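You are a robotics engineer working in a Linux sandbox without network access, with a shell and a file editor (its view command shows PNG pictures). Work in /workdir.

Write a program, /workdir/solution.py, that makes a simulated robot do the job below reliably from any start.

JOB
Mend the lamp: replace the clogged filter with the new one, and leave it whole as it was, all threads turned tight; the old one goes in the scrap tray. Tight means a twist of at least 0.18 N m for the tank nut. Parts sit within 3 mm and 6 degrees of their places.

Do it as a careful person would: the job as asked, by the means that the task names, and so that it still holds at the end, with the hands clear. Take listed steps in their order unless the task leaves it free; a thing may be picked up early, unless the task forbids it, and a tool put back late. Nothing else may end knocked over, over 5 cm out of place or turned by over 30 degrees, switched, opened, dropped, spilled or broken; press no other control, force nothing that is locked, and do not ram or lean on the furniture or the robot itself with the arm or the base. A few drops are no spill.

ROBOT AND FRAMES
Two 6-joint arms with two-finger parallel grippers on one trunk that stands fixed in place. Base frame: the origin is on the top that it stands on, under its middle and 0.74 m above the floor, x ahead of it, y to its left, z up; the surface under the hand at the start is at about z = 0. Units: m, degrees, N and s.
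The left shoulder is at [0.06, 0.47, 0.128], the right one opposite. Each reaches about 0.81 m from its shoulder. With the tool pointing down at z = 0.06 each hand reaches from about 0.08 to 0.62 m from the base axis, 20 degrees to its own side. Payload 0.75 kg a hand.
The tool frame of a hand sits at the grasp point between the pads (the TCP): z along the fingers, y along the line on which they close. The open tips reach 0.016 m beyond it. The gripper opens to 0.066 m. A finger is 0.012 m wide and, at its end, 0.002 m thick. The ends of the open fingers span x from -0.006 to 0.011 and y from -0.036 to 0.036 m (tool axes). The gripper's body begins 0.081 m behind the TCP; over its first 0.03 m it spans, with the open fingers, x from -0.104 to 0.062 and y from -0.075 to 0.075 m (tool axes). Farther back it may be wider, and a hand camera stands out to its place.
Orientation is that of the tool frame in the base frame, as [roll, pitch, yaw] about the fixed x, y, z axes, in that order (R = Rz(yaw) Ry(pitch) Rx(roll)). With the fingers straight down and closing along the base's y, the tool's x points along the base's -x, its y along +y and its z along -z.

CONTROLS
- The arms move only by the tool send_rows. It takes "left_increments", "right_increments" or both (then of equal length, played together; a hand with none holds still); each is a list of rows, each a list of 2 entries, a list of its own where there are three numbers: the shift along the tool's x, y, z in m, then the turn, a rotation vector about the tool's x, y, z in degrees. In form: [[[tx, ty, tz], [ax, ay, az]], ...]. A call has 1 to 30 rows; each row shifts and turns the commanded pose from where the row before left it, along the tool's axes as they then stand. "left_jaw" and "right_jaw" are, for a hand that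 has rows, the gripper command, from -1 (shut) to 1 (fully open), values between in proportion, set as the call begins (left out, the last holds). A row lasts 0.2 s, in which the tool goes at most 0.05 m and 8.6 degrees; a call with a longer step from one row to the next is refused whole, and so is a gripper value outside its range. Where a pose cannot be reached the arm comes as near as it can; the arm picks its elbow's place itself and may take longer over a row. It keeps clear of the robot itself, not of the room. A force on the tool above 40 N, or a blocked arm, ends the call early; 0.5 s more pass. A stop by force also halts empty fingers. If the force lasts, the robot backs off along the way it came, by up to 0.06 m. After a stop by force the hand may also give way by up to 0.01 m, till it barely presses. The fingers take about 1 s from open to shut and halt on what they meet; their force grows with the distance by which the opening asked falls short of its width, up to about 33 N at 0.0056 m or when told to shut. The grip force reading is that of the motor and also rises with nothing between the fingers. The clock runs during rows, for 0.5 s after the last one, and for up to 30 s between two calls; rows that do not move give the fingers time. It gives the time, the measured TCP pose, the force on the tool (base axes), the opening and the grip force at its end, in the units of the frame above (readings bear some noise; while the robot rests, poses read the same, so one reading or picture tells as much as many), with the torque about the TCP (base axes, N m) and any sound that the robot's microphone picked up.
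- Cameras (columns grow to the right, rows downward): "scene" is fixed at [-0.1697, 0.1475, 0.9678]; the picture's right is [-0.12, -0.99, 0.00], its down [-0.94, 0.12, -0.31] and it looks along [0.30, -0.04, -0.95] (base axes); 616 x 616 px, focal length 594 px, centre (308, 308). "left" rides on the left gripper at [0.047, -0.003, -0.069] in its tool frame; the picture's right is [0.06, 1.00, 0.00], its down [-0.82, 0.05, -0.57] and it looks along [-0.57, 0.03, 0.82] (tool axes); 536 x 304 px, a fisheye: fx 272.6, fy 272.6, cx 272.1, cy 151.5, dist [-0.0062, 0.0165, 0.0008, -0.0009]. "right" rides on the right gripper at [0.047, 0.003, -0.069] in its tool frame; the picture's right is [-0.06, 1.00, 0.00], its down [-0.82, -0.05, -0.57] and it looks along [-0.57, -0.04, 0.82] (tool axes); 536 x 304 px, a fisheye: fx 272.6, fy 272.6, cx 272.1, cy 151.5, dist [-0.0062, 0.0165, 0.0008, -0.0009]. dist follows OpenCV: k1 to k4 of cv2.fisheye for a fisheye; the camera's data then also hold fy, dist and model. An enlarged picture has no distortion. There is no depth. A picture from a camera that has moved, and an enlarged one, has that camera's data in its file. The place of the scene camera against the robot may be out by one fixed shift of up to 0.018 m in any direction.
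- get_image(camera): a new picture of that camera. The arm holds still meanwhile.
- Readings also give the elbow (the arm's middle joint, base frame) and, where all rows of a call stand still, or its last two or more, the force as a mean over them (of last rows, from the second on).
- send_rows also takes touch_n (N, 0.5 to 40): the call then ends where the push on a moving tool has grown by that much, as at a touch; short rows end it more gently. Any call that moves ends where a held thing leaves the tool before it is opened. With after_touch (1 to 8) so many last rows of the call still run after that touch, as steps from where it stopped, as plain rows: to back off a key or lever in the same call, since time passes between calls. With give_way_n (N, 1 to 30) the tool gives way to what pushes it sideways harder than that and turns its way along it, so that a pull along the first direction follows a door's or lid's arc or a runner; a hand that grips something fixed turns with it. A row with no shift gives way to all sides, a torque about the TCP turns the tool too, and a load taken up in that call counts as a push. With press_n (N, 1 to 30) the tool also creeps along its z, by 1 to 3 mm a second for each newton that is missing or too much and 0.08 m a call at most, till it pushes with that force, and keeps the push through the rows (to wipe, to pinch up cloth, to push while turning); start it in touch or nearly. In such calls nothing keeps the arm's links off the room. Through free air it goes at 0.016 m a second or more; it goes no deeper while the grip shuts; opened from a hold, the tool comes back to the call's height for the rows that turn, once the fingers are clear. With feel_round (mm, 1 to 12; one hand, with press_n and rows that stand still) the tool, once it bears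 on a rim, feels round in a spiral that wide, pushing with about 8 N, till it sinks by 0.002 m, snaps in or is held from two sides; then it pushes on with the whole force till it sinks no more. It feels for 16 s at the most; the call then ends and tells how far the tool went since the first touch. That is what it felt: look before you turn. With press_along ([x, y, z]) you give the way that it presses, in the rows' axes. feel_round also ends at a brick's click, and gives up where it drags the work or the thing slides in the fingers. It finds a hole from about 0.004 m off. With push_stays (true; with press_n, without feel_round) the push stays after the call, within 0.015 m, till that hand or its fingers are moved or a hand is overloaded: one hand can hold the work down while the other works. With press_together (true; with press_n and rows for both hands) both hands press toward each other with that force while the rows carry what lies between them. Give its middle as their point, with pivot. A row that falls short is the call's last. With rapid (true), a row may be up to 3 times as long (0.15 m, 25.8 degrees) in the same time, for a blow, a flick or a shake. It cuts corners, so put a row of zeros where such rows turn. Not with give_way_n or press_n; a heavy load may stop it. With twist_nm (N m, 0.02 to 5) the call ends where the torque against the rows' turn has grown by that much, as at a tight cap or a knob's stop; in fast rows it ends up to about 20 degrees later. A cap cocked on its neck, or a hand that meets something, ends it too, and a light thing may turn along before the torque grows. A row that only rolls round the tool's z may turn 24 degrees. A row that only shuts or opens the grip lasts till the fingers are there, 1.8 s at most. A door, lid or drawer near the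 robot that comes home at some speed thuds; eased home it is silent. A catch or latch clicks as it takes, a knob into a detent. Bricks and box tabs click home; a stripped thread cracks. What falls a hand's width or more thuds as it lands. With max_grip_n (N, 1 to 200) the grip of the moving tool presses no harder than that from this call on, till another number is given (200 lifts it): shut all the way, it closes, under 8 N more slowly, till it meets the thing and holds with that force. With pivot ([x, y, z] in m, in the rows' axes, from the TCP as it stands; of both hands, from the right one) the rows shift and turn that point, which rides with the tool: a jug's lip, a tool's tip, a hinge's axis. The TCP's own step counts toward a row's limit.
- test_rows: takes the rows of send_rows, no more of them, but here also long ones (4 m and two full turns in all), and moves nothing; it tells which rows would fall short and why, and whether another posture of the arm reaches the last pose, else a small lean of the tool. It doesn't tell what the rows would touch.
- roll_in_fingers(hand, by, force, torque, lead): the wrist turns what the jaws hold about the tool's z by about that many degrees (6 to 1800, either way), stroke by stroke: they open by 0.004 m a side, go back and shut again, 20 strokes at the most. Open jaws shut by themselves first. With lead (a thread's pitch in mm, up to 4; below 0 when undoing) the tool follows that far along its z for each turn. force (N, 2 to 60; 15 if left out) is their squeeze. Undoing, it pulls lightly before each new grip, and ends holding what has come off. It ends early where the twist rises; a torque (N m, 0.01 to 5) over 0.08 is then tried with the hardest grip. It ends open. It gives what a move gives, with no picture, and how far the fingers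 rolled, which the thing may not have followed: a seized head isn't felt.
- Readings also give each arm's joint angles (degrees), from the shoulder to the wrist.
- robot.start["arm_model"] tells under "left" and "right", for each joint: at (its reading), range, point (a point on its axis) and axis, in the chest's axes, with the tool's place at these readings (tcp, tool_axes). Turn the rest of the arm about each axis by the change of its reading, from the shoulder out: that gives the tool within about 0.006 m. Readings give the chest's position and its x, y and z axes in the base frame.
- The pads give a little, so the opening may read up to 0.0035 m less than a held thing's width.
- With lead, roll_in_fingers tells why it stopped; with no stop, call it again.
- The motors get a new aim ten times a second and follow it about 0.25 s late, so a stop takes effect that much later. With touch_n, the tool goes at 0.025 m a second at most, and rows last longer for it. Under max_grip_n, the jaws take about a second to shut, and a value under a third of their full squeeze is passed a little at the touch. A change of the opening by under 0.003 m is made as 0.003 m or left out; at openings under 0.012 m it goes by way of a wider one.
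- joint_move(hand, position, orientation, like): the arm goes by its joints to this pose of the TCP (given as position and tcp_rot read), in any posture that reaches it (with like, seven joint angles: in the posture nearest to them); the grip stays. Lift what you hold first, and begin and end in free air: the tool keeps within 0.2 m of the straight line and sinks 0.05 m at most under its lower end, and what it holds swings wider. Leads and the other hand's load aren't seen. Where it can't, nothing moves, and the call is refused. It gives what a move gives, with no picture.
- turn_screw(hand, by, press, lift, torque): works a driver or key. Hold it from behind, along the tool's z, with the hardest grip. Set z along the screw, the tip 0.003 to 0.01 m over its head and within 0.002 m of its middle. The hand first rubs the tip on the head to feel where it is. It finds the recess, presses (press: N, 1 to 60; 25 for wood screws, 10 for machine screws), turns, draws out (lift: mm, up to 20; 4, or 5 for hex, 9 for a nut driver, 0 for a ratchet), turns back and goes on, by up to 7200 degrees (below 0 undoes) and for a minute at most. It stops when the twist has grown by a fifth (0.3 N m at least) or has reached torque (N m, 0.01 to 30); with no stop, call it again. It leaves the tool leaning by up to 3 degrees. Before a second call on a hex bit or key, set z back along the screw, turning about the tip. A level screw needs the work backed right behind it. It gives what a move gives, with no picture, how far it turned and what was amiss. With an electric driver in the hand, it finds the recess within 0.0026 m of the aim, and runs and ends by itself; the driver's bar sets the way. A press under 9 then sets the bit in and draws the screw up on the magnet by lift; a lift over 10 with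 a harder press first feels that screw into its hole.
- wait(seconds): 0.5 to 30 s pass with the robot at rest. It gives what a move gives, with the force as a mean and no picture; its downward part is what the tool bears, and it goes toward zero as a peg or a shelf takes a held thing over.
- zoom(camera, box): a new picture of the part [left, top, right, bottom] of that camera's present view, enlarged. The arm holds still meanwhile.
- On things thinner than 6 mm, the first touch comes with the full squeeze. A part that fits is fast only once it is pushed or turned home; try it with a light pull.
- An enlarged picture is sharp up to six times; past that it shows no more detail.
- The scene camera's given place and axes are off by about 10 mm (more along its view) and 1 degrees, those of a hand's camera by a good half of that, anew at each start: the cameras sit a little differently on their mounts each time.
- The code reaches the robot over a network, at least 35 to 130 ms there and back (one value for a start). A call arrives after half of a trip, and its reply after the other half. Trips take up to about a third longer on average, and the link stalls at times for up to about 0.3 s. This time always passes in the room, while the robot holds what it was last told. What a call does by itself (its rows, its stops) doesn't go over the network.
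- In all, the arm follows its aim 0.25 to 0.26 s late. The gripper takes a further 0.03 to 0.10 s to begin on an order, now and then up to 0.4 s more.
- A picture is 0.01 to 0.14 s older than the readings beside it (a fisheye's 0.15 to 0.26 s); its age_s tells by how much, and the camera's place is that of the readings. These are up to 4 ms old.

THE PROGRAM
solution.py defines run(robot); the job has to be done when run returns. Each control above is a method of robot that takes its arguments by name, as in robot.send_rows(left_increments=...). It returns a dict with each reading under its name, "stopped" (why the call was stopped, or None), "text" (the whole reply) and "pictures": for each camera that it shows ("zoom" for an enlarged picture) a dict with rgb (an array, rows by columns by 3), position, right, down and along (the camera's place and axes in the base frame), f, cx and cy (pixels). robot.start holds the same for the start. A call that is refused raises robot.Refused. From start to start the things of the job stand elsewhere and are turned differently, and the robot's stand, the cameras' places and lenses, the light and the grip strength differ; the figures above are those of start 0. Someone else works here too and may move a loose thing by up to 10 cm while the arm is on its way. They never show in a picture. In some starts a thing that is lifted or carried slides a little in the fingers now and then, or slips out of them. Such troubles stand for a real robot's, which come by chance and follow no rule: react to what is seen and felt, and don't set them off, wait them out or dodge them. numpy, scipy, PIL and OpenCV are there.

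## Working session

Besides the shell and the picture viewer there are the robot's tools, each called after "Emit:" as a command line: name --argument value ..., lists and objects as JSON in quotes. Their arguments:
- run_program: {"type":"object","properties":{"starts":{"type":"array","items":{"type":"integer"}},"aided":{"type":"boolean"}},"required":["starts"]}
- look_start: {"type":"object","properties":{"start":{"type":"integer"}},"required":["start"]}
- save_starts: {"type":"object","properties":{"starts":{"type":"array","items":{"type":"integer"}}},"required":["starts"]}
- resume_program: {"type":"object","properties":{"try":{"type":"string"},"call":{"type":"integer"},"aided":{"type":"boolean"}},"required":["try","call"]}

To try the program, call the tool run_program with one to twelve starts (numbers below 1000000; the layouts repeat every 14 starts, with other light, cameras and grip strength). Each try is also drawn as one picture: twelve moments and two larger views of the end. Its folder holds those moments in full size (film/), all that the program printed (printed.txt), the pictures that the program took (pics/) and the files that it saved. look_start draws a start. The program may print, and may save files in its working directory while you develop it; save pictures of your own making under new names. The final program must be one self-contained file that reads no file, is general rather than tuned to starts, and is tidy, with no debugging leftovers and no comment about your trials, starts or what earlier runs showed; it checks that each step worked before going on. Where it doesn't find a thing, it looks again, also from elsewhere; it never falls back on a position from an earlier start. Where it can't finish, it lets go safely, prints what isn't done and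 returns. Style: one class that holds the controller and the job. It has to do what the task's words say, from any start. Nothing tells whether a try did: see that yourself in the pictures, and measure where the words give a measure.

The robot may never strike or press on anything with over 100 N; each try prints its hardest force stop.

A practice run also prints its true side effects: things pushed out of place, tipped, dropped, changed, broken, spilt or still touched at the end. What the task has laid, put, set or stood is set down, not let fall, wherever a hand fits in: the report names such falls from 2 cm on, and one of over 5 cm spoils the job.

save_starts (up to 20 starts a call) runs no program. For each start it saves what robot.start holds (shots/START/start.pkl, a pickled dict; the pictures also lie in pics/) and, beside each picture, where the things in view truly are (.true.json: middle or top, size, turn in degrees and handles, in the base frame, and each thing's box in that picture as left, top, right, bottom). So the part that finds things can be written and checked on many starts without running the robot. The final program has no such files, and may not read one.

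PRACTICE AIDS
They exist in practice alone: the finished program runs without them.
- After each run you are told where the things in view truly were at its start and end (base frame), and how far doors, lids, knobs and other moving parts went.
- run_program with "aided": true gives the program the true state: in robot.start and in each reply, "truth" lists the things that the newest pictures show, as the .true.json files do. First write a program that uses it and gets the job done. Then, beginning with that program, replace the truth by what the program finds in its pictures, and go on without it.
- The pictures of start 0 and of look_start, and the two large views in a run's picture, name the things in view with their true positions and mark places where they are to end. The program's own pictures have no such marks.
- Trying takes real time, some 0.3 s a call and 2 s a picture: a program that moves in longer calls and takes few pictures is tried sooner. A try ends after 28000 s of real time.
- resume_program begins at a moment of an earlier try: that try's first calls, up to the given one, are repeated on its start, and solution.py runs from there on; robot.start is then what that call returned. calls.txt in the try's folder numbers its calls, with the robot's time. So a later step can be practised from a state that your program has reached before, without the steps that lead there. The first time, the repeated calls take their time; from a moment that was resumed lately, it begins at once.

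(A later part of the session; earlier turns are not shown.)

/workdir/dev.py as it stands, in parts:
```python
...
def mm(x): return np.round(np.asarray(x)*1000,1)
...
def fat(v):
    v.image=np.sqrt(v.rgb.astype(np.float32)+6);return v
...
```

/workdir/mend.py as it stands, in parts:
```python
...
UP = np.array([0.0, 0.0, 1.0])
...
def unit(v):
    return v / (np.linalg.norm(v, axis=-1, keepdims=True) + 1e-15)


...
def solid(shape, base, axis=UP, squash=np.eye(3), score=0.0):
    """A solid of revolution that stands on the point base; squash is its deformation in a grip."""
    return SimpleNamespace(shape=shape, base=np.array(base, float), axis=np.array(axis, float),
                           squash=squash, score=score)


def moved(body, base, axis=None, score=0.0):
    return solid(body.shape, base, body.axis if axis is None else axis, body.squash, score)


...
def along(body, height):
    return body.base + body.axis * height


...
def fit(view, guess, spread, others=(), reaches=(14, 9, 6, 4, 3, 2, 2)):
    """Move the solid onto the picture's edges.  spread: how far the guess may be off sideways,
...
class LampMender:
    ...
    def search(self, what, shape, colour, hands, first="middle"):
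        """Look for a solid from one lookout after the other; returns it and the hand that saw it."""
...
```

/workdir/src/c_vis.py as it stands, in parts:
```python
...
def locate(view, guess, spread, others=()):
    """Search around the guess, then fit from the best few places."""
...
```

```bash
cd /workdir && cut -c1-150 runs/032_start13/log.txt
```

```text
568 n131 recognise l | 0.74 [ 37.7 224.1  10.3] t[-0.2 -0. ] 0.86
585 n136 hold l | 0.62 [ 34.6 226.2  34.5] t[ 3.5 -0.7] [-1.7 -0.4  1.7]
589 n137 recognise r | 0.75 [87.  69.1  2.5] t[0.3 0.4] 0.88
593 n138 hold l | 0.62 [102.1  59.7 143.2] t[-0.1 -0.5] [ 1.1 -1.5 -0.1]
594 n139 G 0.69 0.62 [  3.6   0.4 143.7] [1.1 0.5] w 34.3 yaw 210 TRUE [  2.  -1. 142.] t3
595 n140 W 0.73 0.55 seen [  0.8  -7.5 142.3] [-1.1  0.8] [  1.1  -6.6 142.3] [-1.1  0.6] Fz -5
598 n141 G 0.72 0.62 [  3.1   5.9 143.4] [ 1.5 -1.2] w 34.3 yaw 210 TRUE [  1.   5. 143.] t3
599 n142 W 0.76 0.56 seen [ -0.5  -2.4 143.1] [-1.3 -1.4] [ -0.3  -1.7 143. ] [-0.7 -0.9] Fz 2
600 n143 G 0.70 0.61 [  2.8   5.8 143.6] [ 1.9 -1. ] w 34.3 yaw 210 TRUE [  1.   5. 143.] t3
601 n144 W 0.75 0.55 seen [ -0.3  -2.3 143.1] [-1.9 -1.3] [ -0.2  -1.9 143.1] [-1.2 -1. ] Fz 2
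604 n145 G 0.76 0.57 [  3.2   6.4 136.5] [2.7 0.5] w 34.3 yaw 210 TRUE [  1.   5. 136.] t1
605 n146 W 0.75 0.49 seen [ -0.   -0.9 136.6] [-0.   0.1] [ -0.   -1.  136.6] [0.1 0.4] Fz 3
608 n147 G 0.77 0.58 [  2.5   8.  136.4] [3.5 0.4] w 34.3 yaw 210 TRUE [  1.   7. 136.] t2
609 n148 W 0.75 0.53 seen [ -0.4   0.2 136.2] [ 0.1 -0.1] [ -0.3   0.3 136.2] [0.1 0.1] Fz 1
614 n149 recognise r | 0.70 [106.4  70.3   1.9] t[-1.   0.5] 0.94
615 n150 G 0.76 0.58 [  2.7   8.  136.3] [3.3 0.4] w 34.3 yaw 210 TRUE [  1.   7. 136.] t2
616 n151 W 0.73 0.42 seen [  3.5   1.1 136.2] [-0.3 -0.8] [  2.    7.  135.5] [-0.2 -0.4] Fz 1
619 n152 G 0.43 0.53 [  1.4   4.1 129.6] [-2.  -1.6] w 34.3 yaw 210 TRUE [ -1.   2. 131.] t2
620 n153 W 0.73 0.52 seen [ -1.2   3.4 130.8] [ 0.8 -2.1] [ -0.9   2.3 130.9] [ 0.3 -0.8] Fz -3
623 n154 G 0.68 0.51 [  1.5   1.9 133.7] [2.1 0.2] w 34.3 yaw 210 TRUE [ -1.   0. 134.] t2
624 n155 W 0.74 0.48 seen [ -1.1   1.8 133.8] [ 0.8 -1.9] [ -0.8   0.8 133.9] [ 0.5 -0.8] Fz -5
627 n156 G 0.74 0.55 [  0.3  -1.2 133.6] [ 1.  -0.3] w 34.3 yaw 210 TRUE [  0.  -1. 134.] t1
628 n157 W 0.74 0.49 seen [  0.1   0.3 133.7] [ 0.5 -1.6] [  0.3  -0.7 133.9] [ 0.2 -0.5] Fz 1
631 n158 G 0.75 0.59 [ -0.3  -1.2 134.1] [ 1.7 -0.3] w 34.3 yaw 210 TRUE [  0.  -1. 134.] t1
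632 n159 W 0.74 0.50 seen [  0.    0.7 133.7] [ 0.5 -1.7] [  0.3  -0.3 133.9] [ 0.3 -0.8] Fz -3
637 n160 recognise r | 0.74 [86.8 69.1  1.8] t[0.4 0.7] 0.95
638 n161 G 0.68 0.59 [  1.3   0.3 134.6] [3.4 0.7] w 34.3 yaw 210 TRUE [  0.  -1. 134.] t1
639 n162 W 0.74 0.54 seen [  0.7  -0.4 133.8] [ 0.1 -1.6] [  0.4  -0.9 133.9] [ 0.3 -0.9] Fz -1
642 n163 G 0.76 0.56 [ -1.1   0.4 138.7] [1.3 0.8] w 34.3 yaw 210 TRUE [ -1.   1. 138.] t1
643 n164 W 0.75 0.62 seen [ -0.6   0.3 138.4] [-0.1 -0.3] [ -0.6   0.4 138.4] [-0.   0.1] Fz 3
646 n165 G 0.77 0.57 [ -0.8  -0.1 134.3] [1.7 1.2] w 34.3 yaw 210 TRUE [  0.   1. 133.] t1
647 n166 W 0.75 0.57 seen [  0.4  -0.1 133.7] [-0.8 -0.2] [  0.3  -0.3 133.7] [-0.5  0.5] Fz 3
650 n167 G 0.67 0.56 [ -0.5   0.6 124.8] [2.1 0.5] w 34.3 yaw 210 TRUE [ -1.   0. 123.] t4
651 n168 W 0.77 0.54 lamp [-0.  0. -0.] [0. 0.] seen [ -0.4  -1.  123.5] [-2.9 -1.7] [ -0.5  -1.1 123.5] [-1.3  0.4] Fz 5
654 n169 G 0.76 0.58 [  0.4   0.6 105.6] [ 0.8 -0.8] w 33.3 yaw 210 TRUE [ -1.   0. 107.] t2
655 n170 W 0.78 0.57 lamp [-0. -0.  0.] [0. 0.] seen [  0.3   0.1 107. ] [-1.1 -1.3] [  0.   -0.6 107.1] [-0.5 -0.2] Fz 5
658 n171 G 0.77 0.67 [ 0.7  0.8 87.9] [-0.  -0.8] w 33.3 yaw 210 TRUE [ 0.  1. 89.] t1
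659 n172 W 0.77 0.56 lamp [-0.1  0.   0.1] [0. 0.] seen [ 1.2  3.  88.5] [-0.5 -1.3] [ 0.3  0.1 89.3] [-0. -0.] Fz 6
662 n173 G 0.43 0.59 [-1.7  0.3 69.4] [-1.  -0.3] w 33.3 yaw 210 TRUE [ 0.  1. 71.] t1
663 n174 W 0.77 0.57 lamp [-0.1  0.1  0.1] [0. 0.] seen [ 0.8  1.2 71.1] [-0.2 -0.9] [ 0.5  0.4 71.4] [ 0.  -0.2] Fz 5
666 n175 G 0.72 0.62 [ 0.6  0.7 52.2] [ 0.1 -0.8] w 33.3 yaw 210 TRUE [ 0.  0. 53.] t1
667 n176 W 0.74 0.58 lamp [-0.1  0.1  0.2] [ 0. -0.] seen [ 1.6  4.5 51.6] [-0.4 -1.3] [ 0.6  1.3 53.1] [-0.1 -0.4] Fz 6
670 n177 G 0.42 0.61 [-1.7 -1.3 46.1] [-0.5 -1. ] w 33.6 yaw 210 TRUE [-1. -1. 48.] t0
671 n178 W 0.73 0.56 lamp [-0.1 -0.1  0.3] [-0. -0.] seen [ 0.4  1.4 47.6] [-0.1 -0.4] [ 0.1  0.7 47.9] [0.  0.4] Fz 10
675 n179 sits r | 0.76 [86.8 69.1  2.1] t[0.4 0.6] | 0.68 [87.1 70.1 49.9] t[0.3 0.3] 47.88 0.97
680 n180 recognise r | 0.80 [  40.3 -214.7   12.2] t[-0.3 -0. ] 0.72
697 n185 hold r | 0.88 [  39.3 -213.8   35.6] t[-0.2  0.3] [ 0.  -0.2  0.3]
701 n186 recognise l | 0.75 [93.5 71.5 -6.4] t[-0.9  0.3] 0.82
705 n187 hold r | 0.83 [ 99.5  62.8 150.5] t[0.1 0.7] [0.2 1.4 0. ]
706 n188 G 0.71 0.81 [  8.1  -8.4 147. ] [1.5 0.9] w 44.1 yaw 210 TRUE [  5.   -9.  147.7] t1
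707 n189 W 0.67 0.76 seen [  4.3 -10.5 147.4] [0.2 0.5] [  4.7  -9.8 147.4] [0.  0.3] Fz -9
710 n190 G 0.79 0.84 [  2.1   2.1 137.6] [0.6 0.6] w 44.1 yaw 210 TRUE [  1.    2.  137.7] t1
711 n191 W 0.69 0.69 seen [  1.2   1.5 137.7] [-0.1  0.5] [  1.1   1.4 137.7] [-0.1  0.4] Fz -10
712 n192 G 0.78 0.85 [  2.2   2.  137.6] [0.6 0.6] w 44.1 yaw 210 TRUE [  1.    2.  137.7] t1
713 n193 W 0.68 0.68 seen [  1.1   1.4 137.6] [-0.3  0.2] [  1.1   1.4 137.7] [-0.1  0.3] Fz -10
716 n194 G 0.80 0.85 [  1.5   3.1 121.2] [ 0.5 -0.2] w 44.1 yaw 210 TRUE [  1.    2.  121.7] t0
717 n195 W 0.70 0.70 seen [  0.8   2.3 121.5] [ 0.  -0.4] [  0.8   2.4 121.5] [-0.1 -0.5] Fz 5
720 n196 G 0.68 0.85 [  2.   -0.1 121. ] [1.9 0.5] w 44.1 yaw 210 TRUE [  0.   -1.  121.7] t1
721 n197 W 0.69 0.66 seen [ -0.2  -0.7 121.3] [0.2 0. ] [ -0.1  -0.6 121.3] [ 0.2 -0.1] Fz 0
726 n198 recognise l | 0.70 [96.8 64.7 -1.6] t[-1.9 -0.3] 0.87
727 n199 G 0.68 0.83 [  2.   -0.1 121. ] [1.9 0.5] w 44.1 yaw 210 TRUE [  0.   -1.  121.7] t1
728 n200 W 0.73 0.56 seen [ -0.1  -0.9 121.4] [0.4 0.1] [ -0.   -0.5 121.4] [0.3 0.1] Fz 0
731 n201 G 0.67 0.82 [  1.7   0.6 122.4] [2.  0.3] w 44.1 yaw 210 TRUE [ -1.    0.  122.7] t1
732 n202 W 0.73 0.56 seen [ -0.4  -0.5 122.7] [ 0.5 -0.1] [ -0.3  -0.  122.7] [ 0.5 -0.1] Fz -5
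735 n203 G 0.68 0.82 [  2.1   0.1 113.1] [1.5 0.3] w 44.1 yaw 210 TRUE [  0.   -1.  113.7] t0
736 n204 W 0.72 0.60 lamp [-0.1 -0.1 -0.1] [ 0.  -0.1] seen [  0.3  -0.7 113.4] [-0.  -0.3] [  0.3  -0.2 113.5] [ 0.  -0.1] Fz 4
739 n205 G 0.64 0.82 [ 1.   0.7 99.3] [1.6 0.4] w 44.1 yaw 210 TRUE [-1.   0.  99.7] t0
740 n206 W 0.71 0.56 lamp [ 0.  -0.  -0.1] [-0.  -0.1] seen [-0.6 -0.3 99.6] [-0.  -0.3] [-0.6  0.1 99.7] [-0.  -0.3] Fz 3
743 n207 G 0.67 0.72 [ 1.  -0.5 79.6] [1.6 1. ] w 44.1 yaw 210 TRUE [ 0.   0.  79.7] t1
744 n208 W 0.67 0.57 lamp [-0.   0.  -0.1] [ 0.1 -0.1] seen [ 0.1 -2.5 79.5] [-0.1  0.4] [ 0.2 -0.9 80. ] [-0.1  0.3] Fz -0
747 n209 G 0.63 0.78 [ 0.3  0.8 64.3] [1.7 0.6] w 44.1 yaw 210 TRUE [-1.   0.  64.7] t0
748 n210 W 0.66 0.51 lamp [ 0.  -0.  -0.1] [ 0.  -0.1] seen [-0.1 -0.8 64.2] [ 0.  -0.2] [-0.1  0.5 64.7] [ 0.1 -0.1] Fz 5
751 n211 G 0.63 0.79 [ 0.2  0.6 55.3] [1.4 0.4] w 44.1 yaw 210 TRUE [-1.   0.  55.7] t0
752 n212 W 0.65 0.57 lamp [-0.  -0.  -0.1] [ 0.1 -0.1] seen [-0.1  0.1 55.8] [-0.  -0.3] [-0.1  0.4 55.9] [ 0.  -0.3] Fz 9
756 n213 sits l | 0.73 [96.8 64.5 -1.8] t[-1.9 -0.4] | 0.84 [94.8 64.2 54. ] t[-1.9 -0.5] 55.8 0.96
```

```bash
cd /workdir && cat > t2.py <<'E'
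from dev import *
import glob,itertools
from scipy.optimize import minimize
np.set_printoptions(precision=3,suppress=True)
def load(f):
    v,b,pose,op=pickle.load(open(f,'rb'));return fat(v),b,pose,op
for f in ['n136_hold','n138_hold','n156_glance','n171_glance']:
    v,b,(p,R),op=load('runs/032_start13/%s.pkl'%f);b=b[-1]
    res=[]
    for sx,sy,sz in itertools.product((1,1.02,1.04),(.9,.93,.96,1),(.96,1,1.04)):
        g=solid(b.shape,b.base,b.axis,R@np.diag([sx,sy,sz])@R.T)
        r=fit(v,g,(.002,.002,2),reaches=(9,6,4,3,2,2));res.append((r.score,sx,sy,sz,mm((r.base-p)@R),np.degrees(r.axis@R)[:2]))
    res.sort(key=lambda x:-x[0]);print(f,op)
    for r in res[:4]: print('  ',np.round(r[0],3),*r[1:])
E
python3 t2.py
```

```text
n136_hold 0.0343
   0.781 1 0.93 1 [ 1.4 -0.1 21.4] [0.459 0.326]
   0.732 1.02 0.93 0.96 [ 1.4 -0.1 20.9] [-0.419  0.289]
   0.718 1 0.93 0.96 [ 1.8 -0.1 20.3] [-0.03   0.267]
   0.702 1 0.93 1.04 [ 1.3  0.  22.4] [0.652 0.14 ]
n138_hold 0.0343
   0.759 1 0.93 1 [ 1.4 -0.  21.4] [0.471 0.357]
   0.755 1.04 0.96 1 [-0.1  0.1 23.5] [-0.089  0.335]
   0.713 1.02 0.93 0.96 [ 1.4 -0.  20.8] [-0.416  0.325]
   0.709 1.04 0.96 1.04 [-0.3  0.1 24.5] [0.137 0.262]
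n156_glance 0.0343
   0.75 1.04 0.96 1 [-0.1  0.1 23.5] [-0.057  0.313]
   0.749 1 0.93 1 [ 1.4 -0.  21.3] [0.491 0.291]
   0.734 1.04 0.96 1.04 [-0.4  0.1 24.6] [0.374 0.329]
   0.733 1.02 0.96 1.04 [-0.   0.1 23.9] [0.761 0.291]
n171_glance 0.0333
   0.689 1.02 0.93 1.04 [-0.5 -0.1 23.6] [2.861 1.142]
   0.686 1 0.9 1 [ 0.9 -0.2 20.9] [2.635 1.04 ]
   0.679 1 0.9 0.96 [ 1.3 -0.2 19.9] [2.055 1.204]
   0.675 1.02 0.93 1 [-0.1 -0.1 22.5] [2.326 1.181]
```

```bash
cd /workdir && cat > t2.py <<'E'
from dev import *
import glob,itertools,re
np.set_printoptions(precision=2,suppress=True)
def load(f):
    v,b,pose,op=pickle.load(open(f,'rb'));return fat(v),b,pose,op
T={140:(2,-1,142),142:(1,5,143),146:(1,5,136),151:(1,7,136),157:(0,-1,134),164:(-1,1,138),172:(0,1,89),176:(0,0,53)}
for s in [(1.025,.916,1),(1.023,.955,1.023),(1.04,.96,1),(1.04,.96,1.04),(1.03,.96,1.02),(1.0,.93,1.0),(1.05,.97,1.02)]:
    out=[];sc=[]
    for k,t in T.items():
        v,(lamp,b),_,_=load('runs/032_start13/n%d_watch.pkl'%k)
        _,_,(p,R),op=load('runs/032_start13/n%d_glance.pkl'%(k-1))
        g=solid(b.shape,along(lamp,t[2]/1000)+np.r_[t[:2],0]/1000,b.axis,R@np.diag(s)@R.T)
        r=fit(v,g,(.01,.01,2),reaches=(9,6,4,3,2,2))
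        sight=unit(r.base-v.eye);d=r.base-g.base
        out.append(d@sight*1000);sc.append(r.score)
    print(s,np.round(out,1),np.round(np.mean(sc),3))
E
python3 t2.py; grep -n "grip_width\|w [0-9]" runs/031_start0/log.txt | sed -n 1,60p | grep touch | cut -c1-140;  grep touch runs/031_start13/log.txt | cut -c1-140
```

```text
(1.025, 0.916, 1) [-6.2 -8.3  1.2  3.4  3.7 -0.7  1.3  4.1] 0.556
(1.023, 0.955, 1.023) [-2.7 -3.7  0.6  5.   5.2  4.8  7.3 10.4] 0.557
(1.04, 0.96, 1) [-3.4 -8.8  2.   6.9  7.9 -0.6  1.   6.2] 0.53
(1.04, 0.96, 1.04) [ 0.5 -0.5  5.2  9.1  8.9  8.2 10.9 13.3] 0.55
(1.03, 0.96, 1.02) [-2.6 -4.2  0.2  6.1  6.5  4.9  5.9  9. ] 0.551
(1.0, 0.93, 1.0) [-5.6 -8.9  0.1 -1.  -0.9 -1.1  1.2  3.7] 0.559
(1.05, 0.97, 1.02) [-0.6 -3.7  0.9 10.  10.2  4.2  5.9 10.1] 0.534
39:299 touch r p [ 160.1 -308.6   31. ] F [-2.  -1.8 -1.5] Tz -0.10 w 26.2 g 33 -0.0 stopped in row 10 
69:407 touch r p [  76.1 -252.8   90.3] F [-0.7 -2.9 -4.1] Tz 0.05 w 29.0 g 32 -0.0 stopped in row 10 
82:457 touch r p [ 171.1 -172.6   29.1] F [-1.  -1.3 -0.8] Tz -0.04 w 44.5 g 10 -0.0 stopped in row 10 
95:525 touch l p [320.2 164.4  26. ] F [ 3.5 -3.7  2.9] Tz 0.04 w 35.0 g 5 -0.0 stopped in row 10 
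358 touch r p [ 160.2 -317.1   32.2] F [-0.8 -1.  -2. ] Tz -0.03 w 26.2 g 33 -0.0 stopped in row 10 
422 touch l p [154.8 283.5  89.6] F [ 1.  -1.5  3.6] Tz -0.01 w 29.4 g 33 -0.0 stopped in row 9 (
482 touch r p [  41.4 -212.3   30.7] F [ 1.8  2.2 -4.1] Tz 0.00 w 44.4 g 9 -0.01 stopped in row 11 
556 touch l p [302.3 174.6  26.5] F [-1.2  1.5 -0.6] Tz 0.02 w 35.3 g 6 -0.0 stopped in row 11 
```

```bash
cd /workdir && cat > t2.py <<'E'
from dev import *
import glob,itertools,re
np.set_printoptions(precision=2,suppress=True)
def load(f):
    v,b,pose,op=pickle.load(open(f,'rb'));return fat(v),b,pose,op
v,(b,),(p,R),op=load('runs/032_start13/n136_hold.pkl')
g0=b.base-np.array([-1.7,-.4,1.7])/1000
print('guess',mm((g0-p)@R),'fit',mm((b.base-p)@R))
res=[]
for sx,sy,sz in itertools.product((.99,1,1.01,1.02,1.03,1.04),(.92,.93,.94,.95,.96),(.98,1,1.02,1.04)):
    g=solid(b.shape,b.base,b.axis,R@np.diag([sx,sy,sz])@R.T)
    r=fit(v,g,(.003,.003,2),reaches=(9,6,4,3,2,2));res.append((r.score,sx,sy,sz,mm((r.base-p)@R),np.degrees(r.axis@R)[:2]))
res.sort(key=lambda x:-x[0])
for r in res[:12]: print('  ',np.round(r[0],3),*r[1:])
E
python3 t2.py
```

```text
guess [ 1.2  0.4 22.2] fit [ 2.9  0.  20.5]
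   0.781 1 0.93 1 [ 1.4 -0.1 21.4] [0.46 0.32]
   0.78 1.02 0.95 1.02 [ 0.4  0.  23.2] [0.47 0.34]
   0.779 1.01 0.94 1.02 [ 0.8 -0.  22.6] [0.57 0.28]
   0.777 0.99 0.92 0.98 [ 2.1 -0.1 20.2] [0.34 0.35]
   0.775 0.99 0.92 1 [ 1.9 -0.1 20.8] [0.55 0.24]
   0.774 1 0.94 1.04 [ 0.8 -0.  22.8] [1.01 0.3 ]
   0.772 1.02 0.95 1.04 [ 0.2  0.1 23.8] [0.68 0.23]
   0.771 1.01 0.94 1 [ 1. -0. 22.] [0.36 0.35]
   0.77 0.99 0.93 1.02 [ 1.5 -0.1 21.6] [0.89 0.33]
   0.769 1.02 0.94 0.98 [ 1.  -0.  21.8] [-0.07  0.33]
   0.766 1.01 0.93 0.98 [ 1.4 -0.1 21.1] [0.02 0.31]
   0.765 1.01 0.95 1.04 [ 0.4  0.  23.4] [0.89 0.35]
```

```bash
cd /workdir && cat > t2.py <<'E'
from dev import *
import glob,itertools,re
np.set_printoptions(precision=1,suppress=True)
def load(f):
    v,b,pose,op=pickle.load(open(f,'rb'));return fat(v),b,pose,op
L=open('runs/032_start13/log.txt').read().split('\n')
for i,l in enumerate(L):
    if ' G ' in l:
        k=int(l.split()[1][1:]);t=np.array(re.search(r'TRUE \[(.*)\]',l).group(1).split(),float)
        w=np.array(re.search(r'seen \[([^\]]*)\]',L[i+1]).group(1).split(),float)
        v,(lamp,b),(p,R),op=load('runs/032_start13/n%d_glance.pkl'%k)
        if op<.04:
            n=(op+.0012)/.038-1;b.squash=np.eye(3)+n*R@np.diag([-.2,1,0])@R.T
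        b=locate(v,b,(.002,.002,2))
        lamp=locate(v,moved(lamp,along(lamp,.045)-.045*UP,UP),(.002,.003,.03),[b])
        h=(b.base-lamp.base)@lamp.axis
        s=mm(np.r_[(b.base-along(lamp,h))[:2],h])
        print(k,'%.2f %.2f'%(lamp.score,b.score),s,'err',s-t,'W-G',w-s,np.degrees(b.axis[:2]),l[-2:])
E
python3 t2.py
```

```text
139 0.75 0.75 [  2.7  -0.8 142.1] err [0.7 0.2 0.1] W-G [-1.9 -6.7  0.2] [-2.5 -1.5] t3
141 0.78 0.78 [  1.9   5.1 142.1] err [ 0.9  0.1 -0.9] W-G [-2.4 -7.5  1. ] [-1.2 -2.7] t3
143 0.76 0.78 [  1.9   5.1 142.1] err [ 0.9  0.1 -0.9] W-G [-2.2 -7.4  1. ] [-1.2 -2.8] t3
145 0.80 0.73 [  2.    5.5 135.7] err [ 1.   0.5 -0.3] W-G [-2.  -6.4  0.9] [ 0.2 -1.4] t1
147 0.80 0.75 [  1.9   7.2 135.2] err [ 0.9  0.2 -0.8] W-G [-2.3 -7.   1. ] [ 0.2 -1.5] t2
150 0.80 0.76 [  1.8   7.2 135.2] err [ 0.8  0.2 -0.8] W-G [ 1.7 -6.1  1. ] [ 0.2 -1.5] t2
152 0.74 0.70 [ -0.3   2.2 130.2] err [ 0.7  0.2 -0.8] W-G [-0.9  1.2  0.6] [ 0.2 -1.8] t2
154 0.74 0.73 [ -0.3   0.6 133.3] err [ 0.7  0.6 -0.7] W-G [-0.8  1.2  0.5] [ 0.2 -1.7] t2
156 0.74 0.74 [  0.7  -0.9 133.2] err [ 0.7  0.1 -0.8] W-G [-0.6  1.2  0.5] [-0.1 -1.3] t1
158 0.75 0.75 [  0.7  -0.7 133.3] err [ 0.7  0.3 -0.7] W-G [-0.7  1.4  0.4] [ 0.  -1.4] t1
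161 0.75 0.74 [  0.7  -0.7 133.3] err [ 0.7  0.3 -0.7] W-G [0.  0.3 0.5] [ 0.1 -1.4] t1
163 0.76 0.75 [ -0.3   0.9 137.9] err [ 0.7 -0.1 -0.1] W-G [-0.3 -0.6  0.5] [-0.4 -0.3] t1
165 0.77 0.74 [  0.6   0.6 133.1] err [ 0.6 -0.4  0.1] W-G [-0.2 -0.7  0.6] [-0.7  0.1] t1
167 0.74 0.67 [ -0.2   0.2 123. ] err [0.8 0.2 0. ] W-G [-0.2 -1.2  0.5] [-3.1 -1.4] t4
169 0.76 0.60 [  0.6   0.7 105.7] err [ 1.6  0.7 -1.3] W-G [-0.3 -0.6  1.3] [-0.7 -0.8] t2
171 0.76 0.67 [ 0.5  0.7 88.3] err [ 0.5 -0.3 -0.7] W-G [0.7 2.3 0.2] [-0.2 -0.9] t1
173 0.74 0.61 [ 0.7  0.6 70.8] err [ 0.7 -0.4 -0.2] W-G [0.1 0.6 0.3] [-0.2 -0.7] t1
175 0.72 0.63 [ 0.6  0.7 52.3] err [ 0.6  0.7 -0.7] W-G [ 1.   3.8 -0.7] [-0.2 -1. ] t1
177 0.73 0.64 [-0.   0.2 47.5] err [ 1.   1.2 -0.5] W-G [0.4 1.2 0.1] [ 0.3 -0.1] t0
188 0.75 0.81 [  5.4  -8.9 147.2] err [ 0.4  0.1 -0.5] W-G [-1.1 -1.6  0.2] [0.1 0.6] t1
190 0.77 0.84 [  1.3   2.  137.5] err [ 0.3  0.  -0.2] W-G [-0.1 -0.5  0.2] [0.1 0.6] t1
192 0.77 0.85 [  1.3   2.  137.5] err [ 0.3  0.  -0.2] W-G [-0.2 -0.6  0.1] [0.1 0.6] t1
194 0.74 0.85 [  0.9   3.  121.3] err [-0.1  1.  -0.4] W-G [-0.1 -0.7  0.2] [ 0.1 -0.3] t0
196 0.70 0.85 [ -0.1  -0.5 121.1] err [-0.1  0.5 -0.6] W-G [-0.1 -0.2  0.2] [0.3 0.2] t1
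199 0.69 0.83 [ -0.1  -0.5 121.1] err [-0.1  0.5 -0.6] W-G [ 0.  -0.4  0.3] [0.3 0.2] t1
201 0.69 0.82 [ -0.5   0.2 122.4] err [ 0.5  0.2 -0.3] W-G [ 0.1 -0.7  0.3] [0.5 0. ] t1
203 0.70 0.82 [  0.3  -0.2 113.2] err [ 0.3  0.8 -0.5] W-G [ 0.  -0.5  0.2] [0. 0.] t0
205 0.68 0.82 [-0.6  0.2 99.5] err [ 0.4  0.2 -0.2] W-G [ 0.  -0.5  0.1] [-0.1 -0. ] t0
207 0.71 0.72 [ 0.  -0.8 79.7] err [ 0.  -0.8  0. ] W-G [ 0.1 -1.7 -0.2] [-0.   0.5] t1
209 0.71 0.78 [-0.2  0.7 64.3] err [ 0.8  0.7 -0.4] W-G [ 0.1 -1.5 -0.1] [0.3 0.1] t0
211 0.71 0.79 [-0.   0.5 55.5] err [ 1.   0.5 -0.2] W-G [-0.1 -0.4  0.3] [-0.1 -0.1] t0
```

```bash
cd /workdir && grep -v " W \| stroke " runs/031_start1/log.txt | cut -c1-190 | sed -n '8,16p;60,90p'; grep -v " W " runs/031_start11/log.txt | cut -c1-150 | head -24
```

```text
50 n8 recognise l | 0.72 [152.1 133.3   6.5] t[ -3.2 -30. ] 0.39
51 n9 recognise l | 0.28 [ 309.1 -243.5   12.4] t[ 32.7 -13.1] 0.86
52 n10 recognise l | 0.22 [186.8 -90.    6. ] t[ 30.  -17.4] 0.36
56 n11 recognise l | 0.75 [144.9 126.9   4.8] t[ -2.8 -29.6] 0.82
59 n12 recognise l | 0.73 [151.9 133.4   6.7] t[ -3.3 -30.1] 0.39
61 n13 recognise l | 0.71 [152.  133.4   6.6] t[ -3.3 -30. ] 0.11
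62 n14 recognise l | 0.32 [ 309.2 -241.6   15.6] t[20.3 -9.7] 0.6
63 n15 recognise l | 0.25 [166.5 -74.3  24.4] t[-0.   0.3] 0.23
67 n16 recognise l | 0.74 [144.7 127.    5. ] t[ -2.8 -29.6] 0.8
Setback: the new filter is not seen to sit on the lamp.
645 RECOVER None 2.78 times; it has an f, cx and cy of its own cart 171 -31 64 y-83 t0; watk 49 -214 49 y-7 t0; tant 160 -348 17 y-9 t0; filp 169 -275 18 y-6 t0; filr 171 -31 59 y-50 t0; clo
650 DONE put the new filter on cart 171 -31 64 y-83 t0; watk 49 -214 49 y-7 t0; tant 160 -348 17 y-9 t0; filp 169 -275 18 y-6 t0; filr 171 -31 59 y-50 t0; clor 317 160 15 y-5 t0;
655 n151 recognise r | 0.74 [ 166.1 -276.4    9.5] t[-0.3 -0.1] 0.59
669 n155 hold r | 0.91 [ 167.8 -277.6   34.7] t[-0.1  0.2] [ 0.3 -0.3  0.2]
673 n156 recognise l | 0.66 [162.9 -29.3  -0.9] t[-0.5  2.1] 0.8
677 n157 hold r | 0.75 [176.4 -29.7 147.4] t[0.  0.4] [0.2 1.1 0.2]
693 n163 recognise l | 0.63 [172.3 -31.3  -3.9] t[-1.5  0.1] 0.89
705 n167 recognise l | 0.62 [162.9 -29.4  -1. ] t[-0.5  1.9] 0.86
725 n174 sits l | 0.68 [162.8 -29.4  -1. ] t[-0.5  1.9] | 0.76 [162.4 -27.9  54.7] t[-0.5  1.4] 55.73 0.98
725 DONE put the cup back cart 171 -31 64 y-83 t0; watk 49 -214 49 y-7 t0; tant 160 -348 17 y-9 t0; filp 171 -31 64 y-27 t0; filr 171 -31 59 y-51 t0; clor 317 160 15 y-5 t0;
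731 n175 recognise r | 0.66 [  46.9 -212.8   11.8] t[ 0.1 -0.1] 0.98
734 n176 heading r | 0.64 [  46.9 -214.1   11.7] t[ 0.1 -0. ] | 0.00 [  39.5 -249.3   42.8] t[-11.9 -56. ] 258.0 0.47
737 n177 recognise r | 0.66 [  47.1 -213.    11.9] t[ 0.1 -0.1] 0.98
751 n181 hold r | 0.52 [  48.2 -214.1   33.5] t[0.  0.3] [-0.2  0.3  0.5]
755 n182 recognise l | 0.64 [162.8 -29.2  -1.3] t[-0.5  1.8] 0.75
759 n183 hold r | 0.69 [175.9 -30.4 146.4] t[0.3 0.4] [ 0.3  0.6 -0. ]
781 n191 recognise l | 0.63 [172.7 -31.6  -4. ] t[-1.5 -0.1] 0.96
810 n201 sits l | 0.62 [172.7 -31.6  -3.7] t[-1.6  0.3] | 0.56 [171.5 -30.7  36.5] t[-1.6  0. ] 40.2 1.0
810 DONE put the tank back cart 171 -31 64 y-83 t0; watk 166 -32 79 y-83 t0; tant 160 -348 17 y-9 t0; filr 171 -31 59 y-51 t0; clor 317 160 15 y-5 t0;
816 n202 recognise r | 0.61 [ 156.  -347.7   10.7] t[-0.  -0.2] 1.0
Setback: the fingers missed the nut.
862 RECOVER None  cart 171 -31 64 y-83 t0; watk 166 -32 79 y-83 t0; tant 160 -348 17 y-9 t0; filr 171 -31 59 y-51 t0; clor 317 160 15 y-5 t0;
869 n217 recognise r | 0.61 [ 156.3 -347.8   11.2] t[-0.1 -0.3] 0.99
Setback: the fingers missed the nut.
915 RECOVER None  cart 171 -31 64 y-83 t0; watk 166 -32 79 y-83 t0; tant 160 -348 17 y-9 t0; filr 171 -31 59 y-51 t0; clor 317 160 15 y-5 t0;
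922 n232 recognise r | 0.61 [ 156.2 -347.9   10.9] t[-0.1 -0.2] 0.93
Setback: the fingers missed the nut.
968 RECOVER None  cart 171 -31 64 y-83 t0; watk 166 -32 79 y-83 t0; tant 160 -348 17 y-9 t0; filr 171 -31 59 y-51 t0; clor 317 160 15 y-5 t0;
975 n247 recognise r | 0.59 [ 155.9 -348.    10.8] t[-0.1 -0.1] 0.96
Setback: the fingers missed the nut.
28 n1 recognise l | 0.69 [120.2 -44.2 -11.5] t[ 0.2 -1.5] 1.0
32 n2 recognise r | 0.54 [132.4 -69.5  -9.2] t[0.3 1.3] 0.98
35 n3 recognise l | 0.52 [123.  -49.8   1.3] t[-0.5 -0.8] 1.0
39 n4 recognise r | 0.45 [125.1 -64.3  -1.7] t[-1.7  0.7] 0.97
44 n5 recognise l | 0.76 [151.2 145.    9.4] t[ 0.5 -0.1] 0.49
47 n6 recognise l | 0.81 [154.1 145.3  10.5] t[-0.   0.1] 0.36
49 n7 recognise l | 0.82 [154.  145.3  10.6] t[-0.   0.1] 0.26
50 n8 recognise l | 0.27 [385.2  43.7   9.4] t[-2.3 26.9] 0.57
51 n9 recognise l | 0.28 [458.2  -0.5   1.9] t[32.6  2.9] 0.8
52 n10 recognise l | 0.22 [446.1  18.8  -5.5] t[-21.8  13.6] 0.72
56 n11 recognise l | 0.74 [151.  144.9   9.5] t[ 0.5 -0. ] 0.48
59 n12 recognise l | 0.80 [154.2 145.3  10.7] t[-0.1  0. ] 0.27
61 n13 recognise l | 0.83 [154.2 145.3  10.5] t[-0.1  0. ] 0.31
62 n14 recognise l | 0.27 [369.4  38.4  26.7] t[ 28.  -11.6] 0.55
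63 n15 recognise l | 0.24 [447.6   9.8  21.4] t[0.7 1.9] 0.81
64 n16 recognise l | 0.28 [416.9  52.9  -2.2] t[  0.7 -28.4] 0.75
68 n17 recognise l | 0.75 [151.  145.    9.2] t[ 0.5 -0.1] 0.48
Setback: the new filter is not to be seen from above.
68 RECOVER None 5.95 times; it has an f, cx and cy of its own cart 115 -58 64 y-102 t0; watk 110 -57 79 y-102 t0; tant 115 -58 125 y-102 t0; filr 148 
99 n18 recognise l | 0.69 [120.5 -53.6   0.8] t[0.3 0.9] 1.0
103 n19 recognise r | 0.53 [128.7 -59.2  -0.5] t[ 1.4 -1.2] 0.98
106 n20 recognise l | 0.53 [123.3 -49.6   1.1] t[-0.6 -0.8] 1.0
110 n21 recognise r | 0.34 [122.8 -64.4  -3.3] t[-0.4  0.4] 0.97
112 n22 recognise r | 0.46 [124.7 -65.6  -1.8] t[-1.6  1. ] 0.97
```

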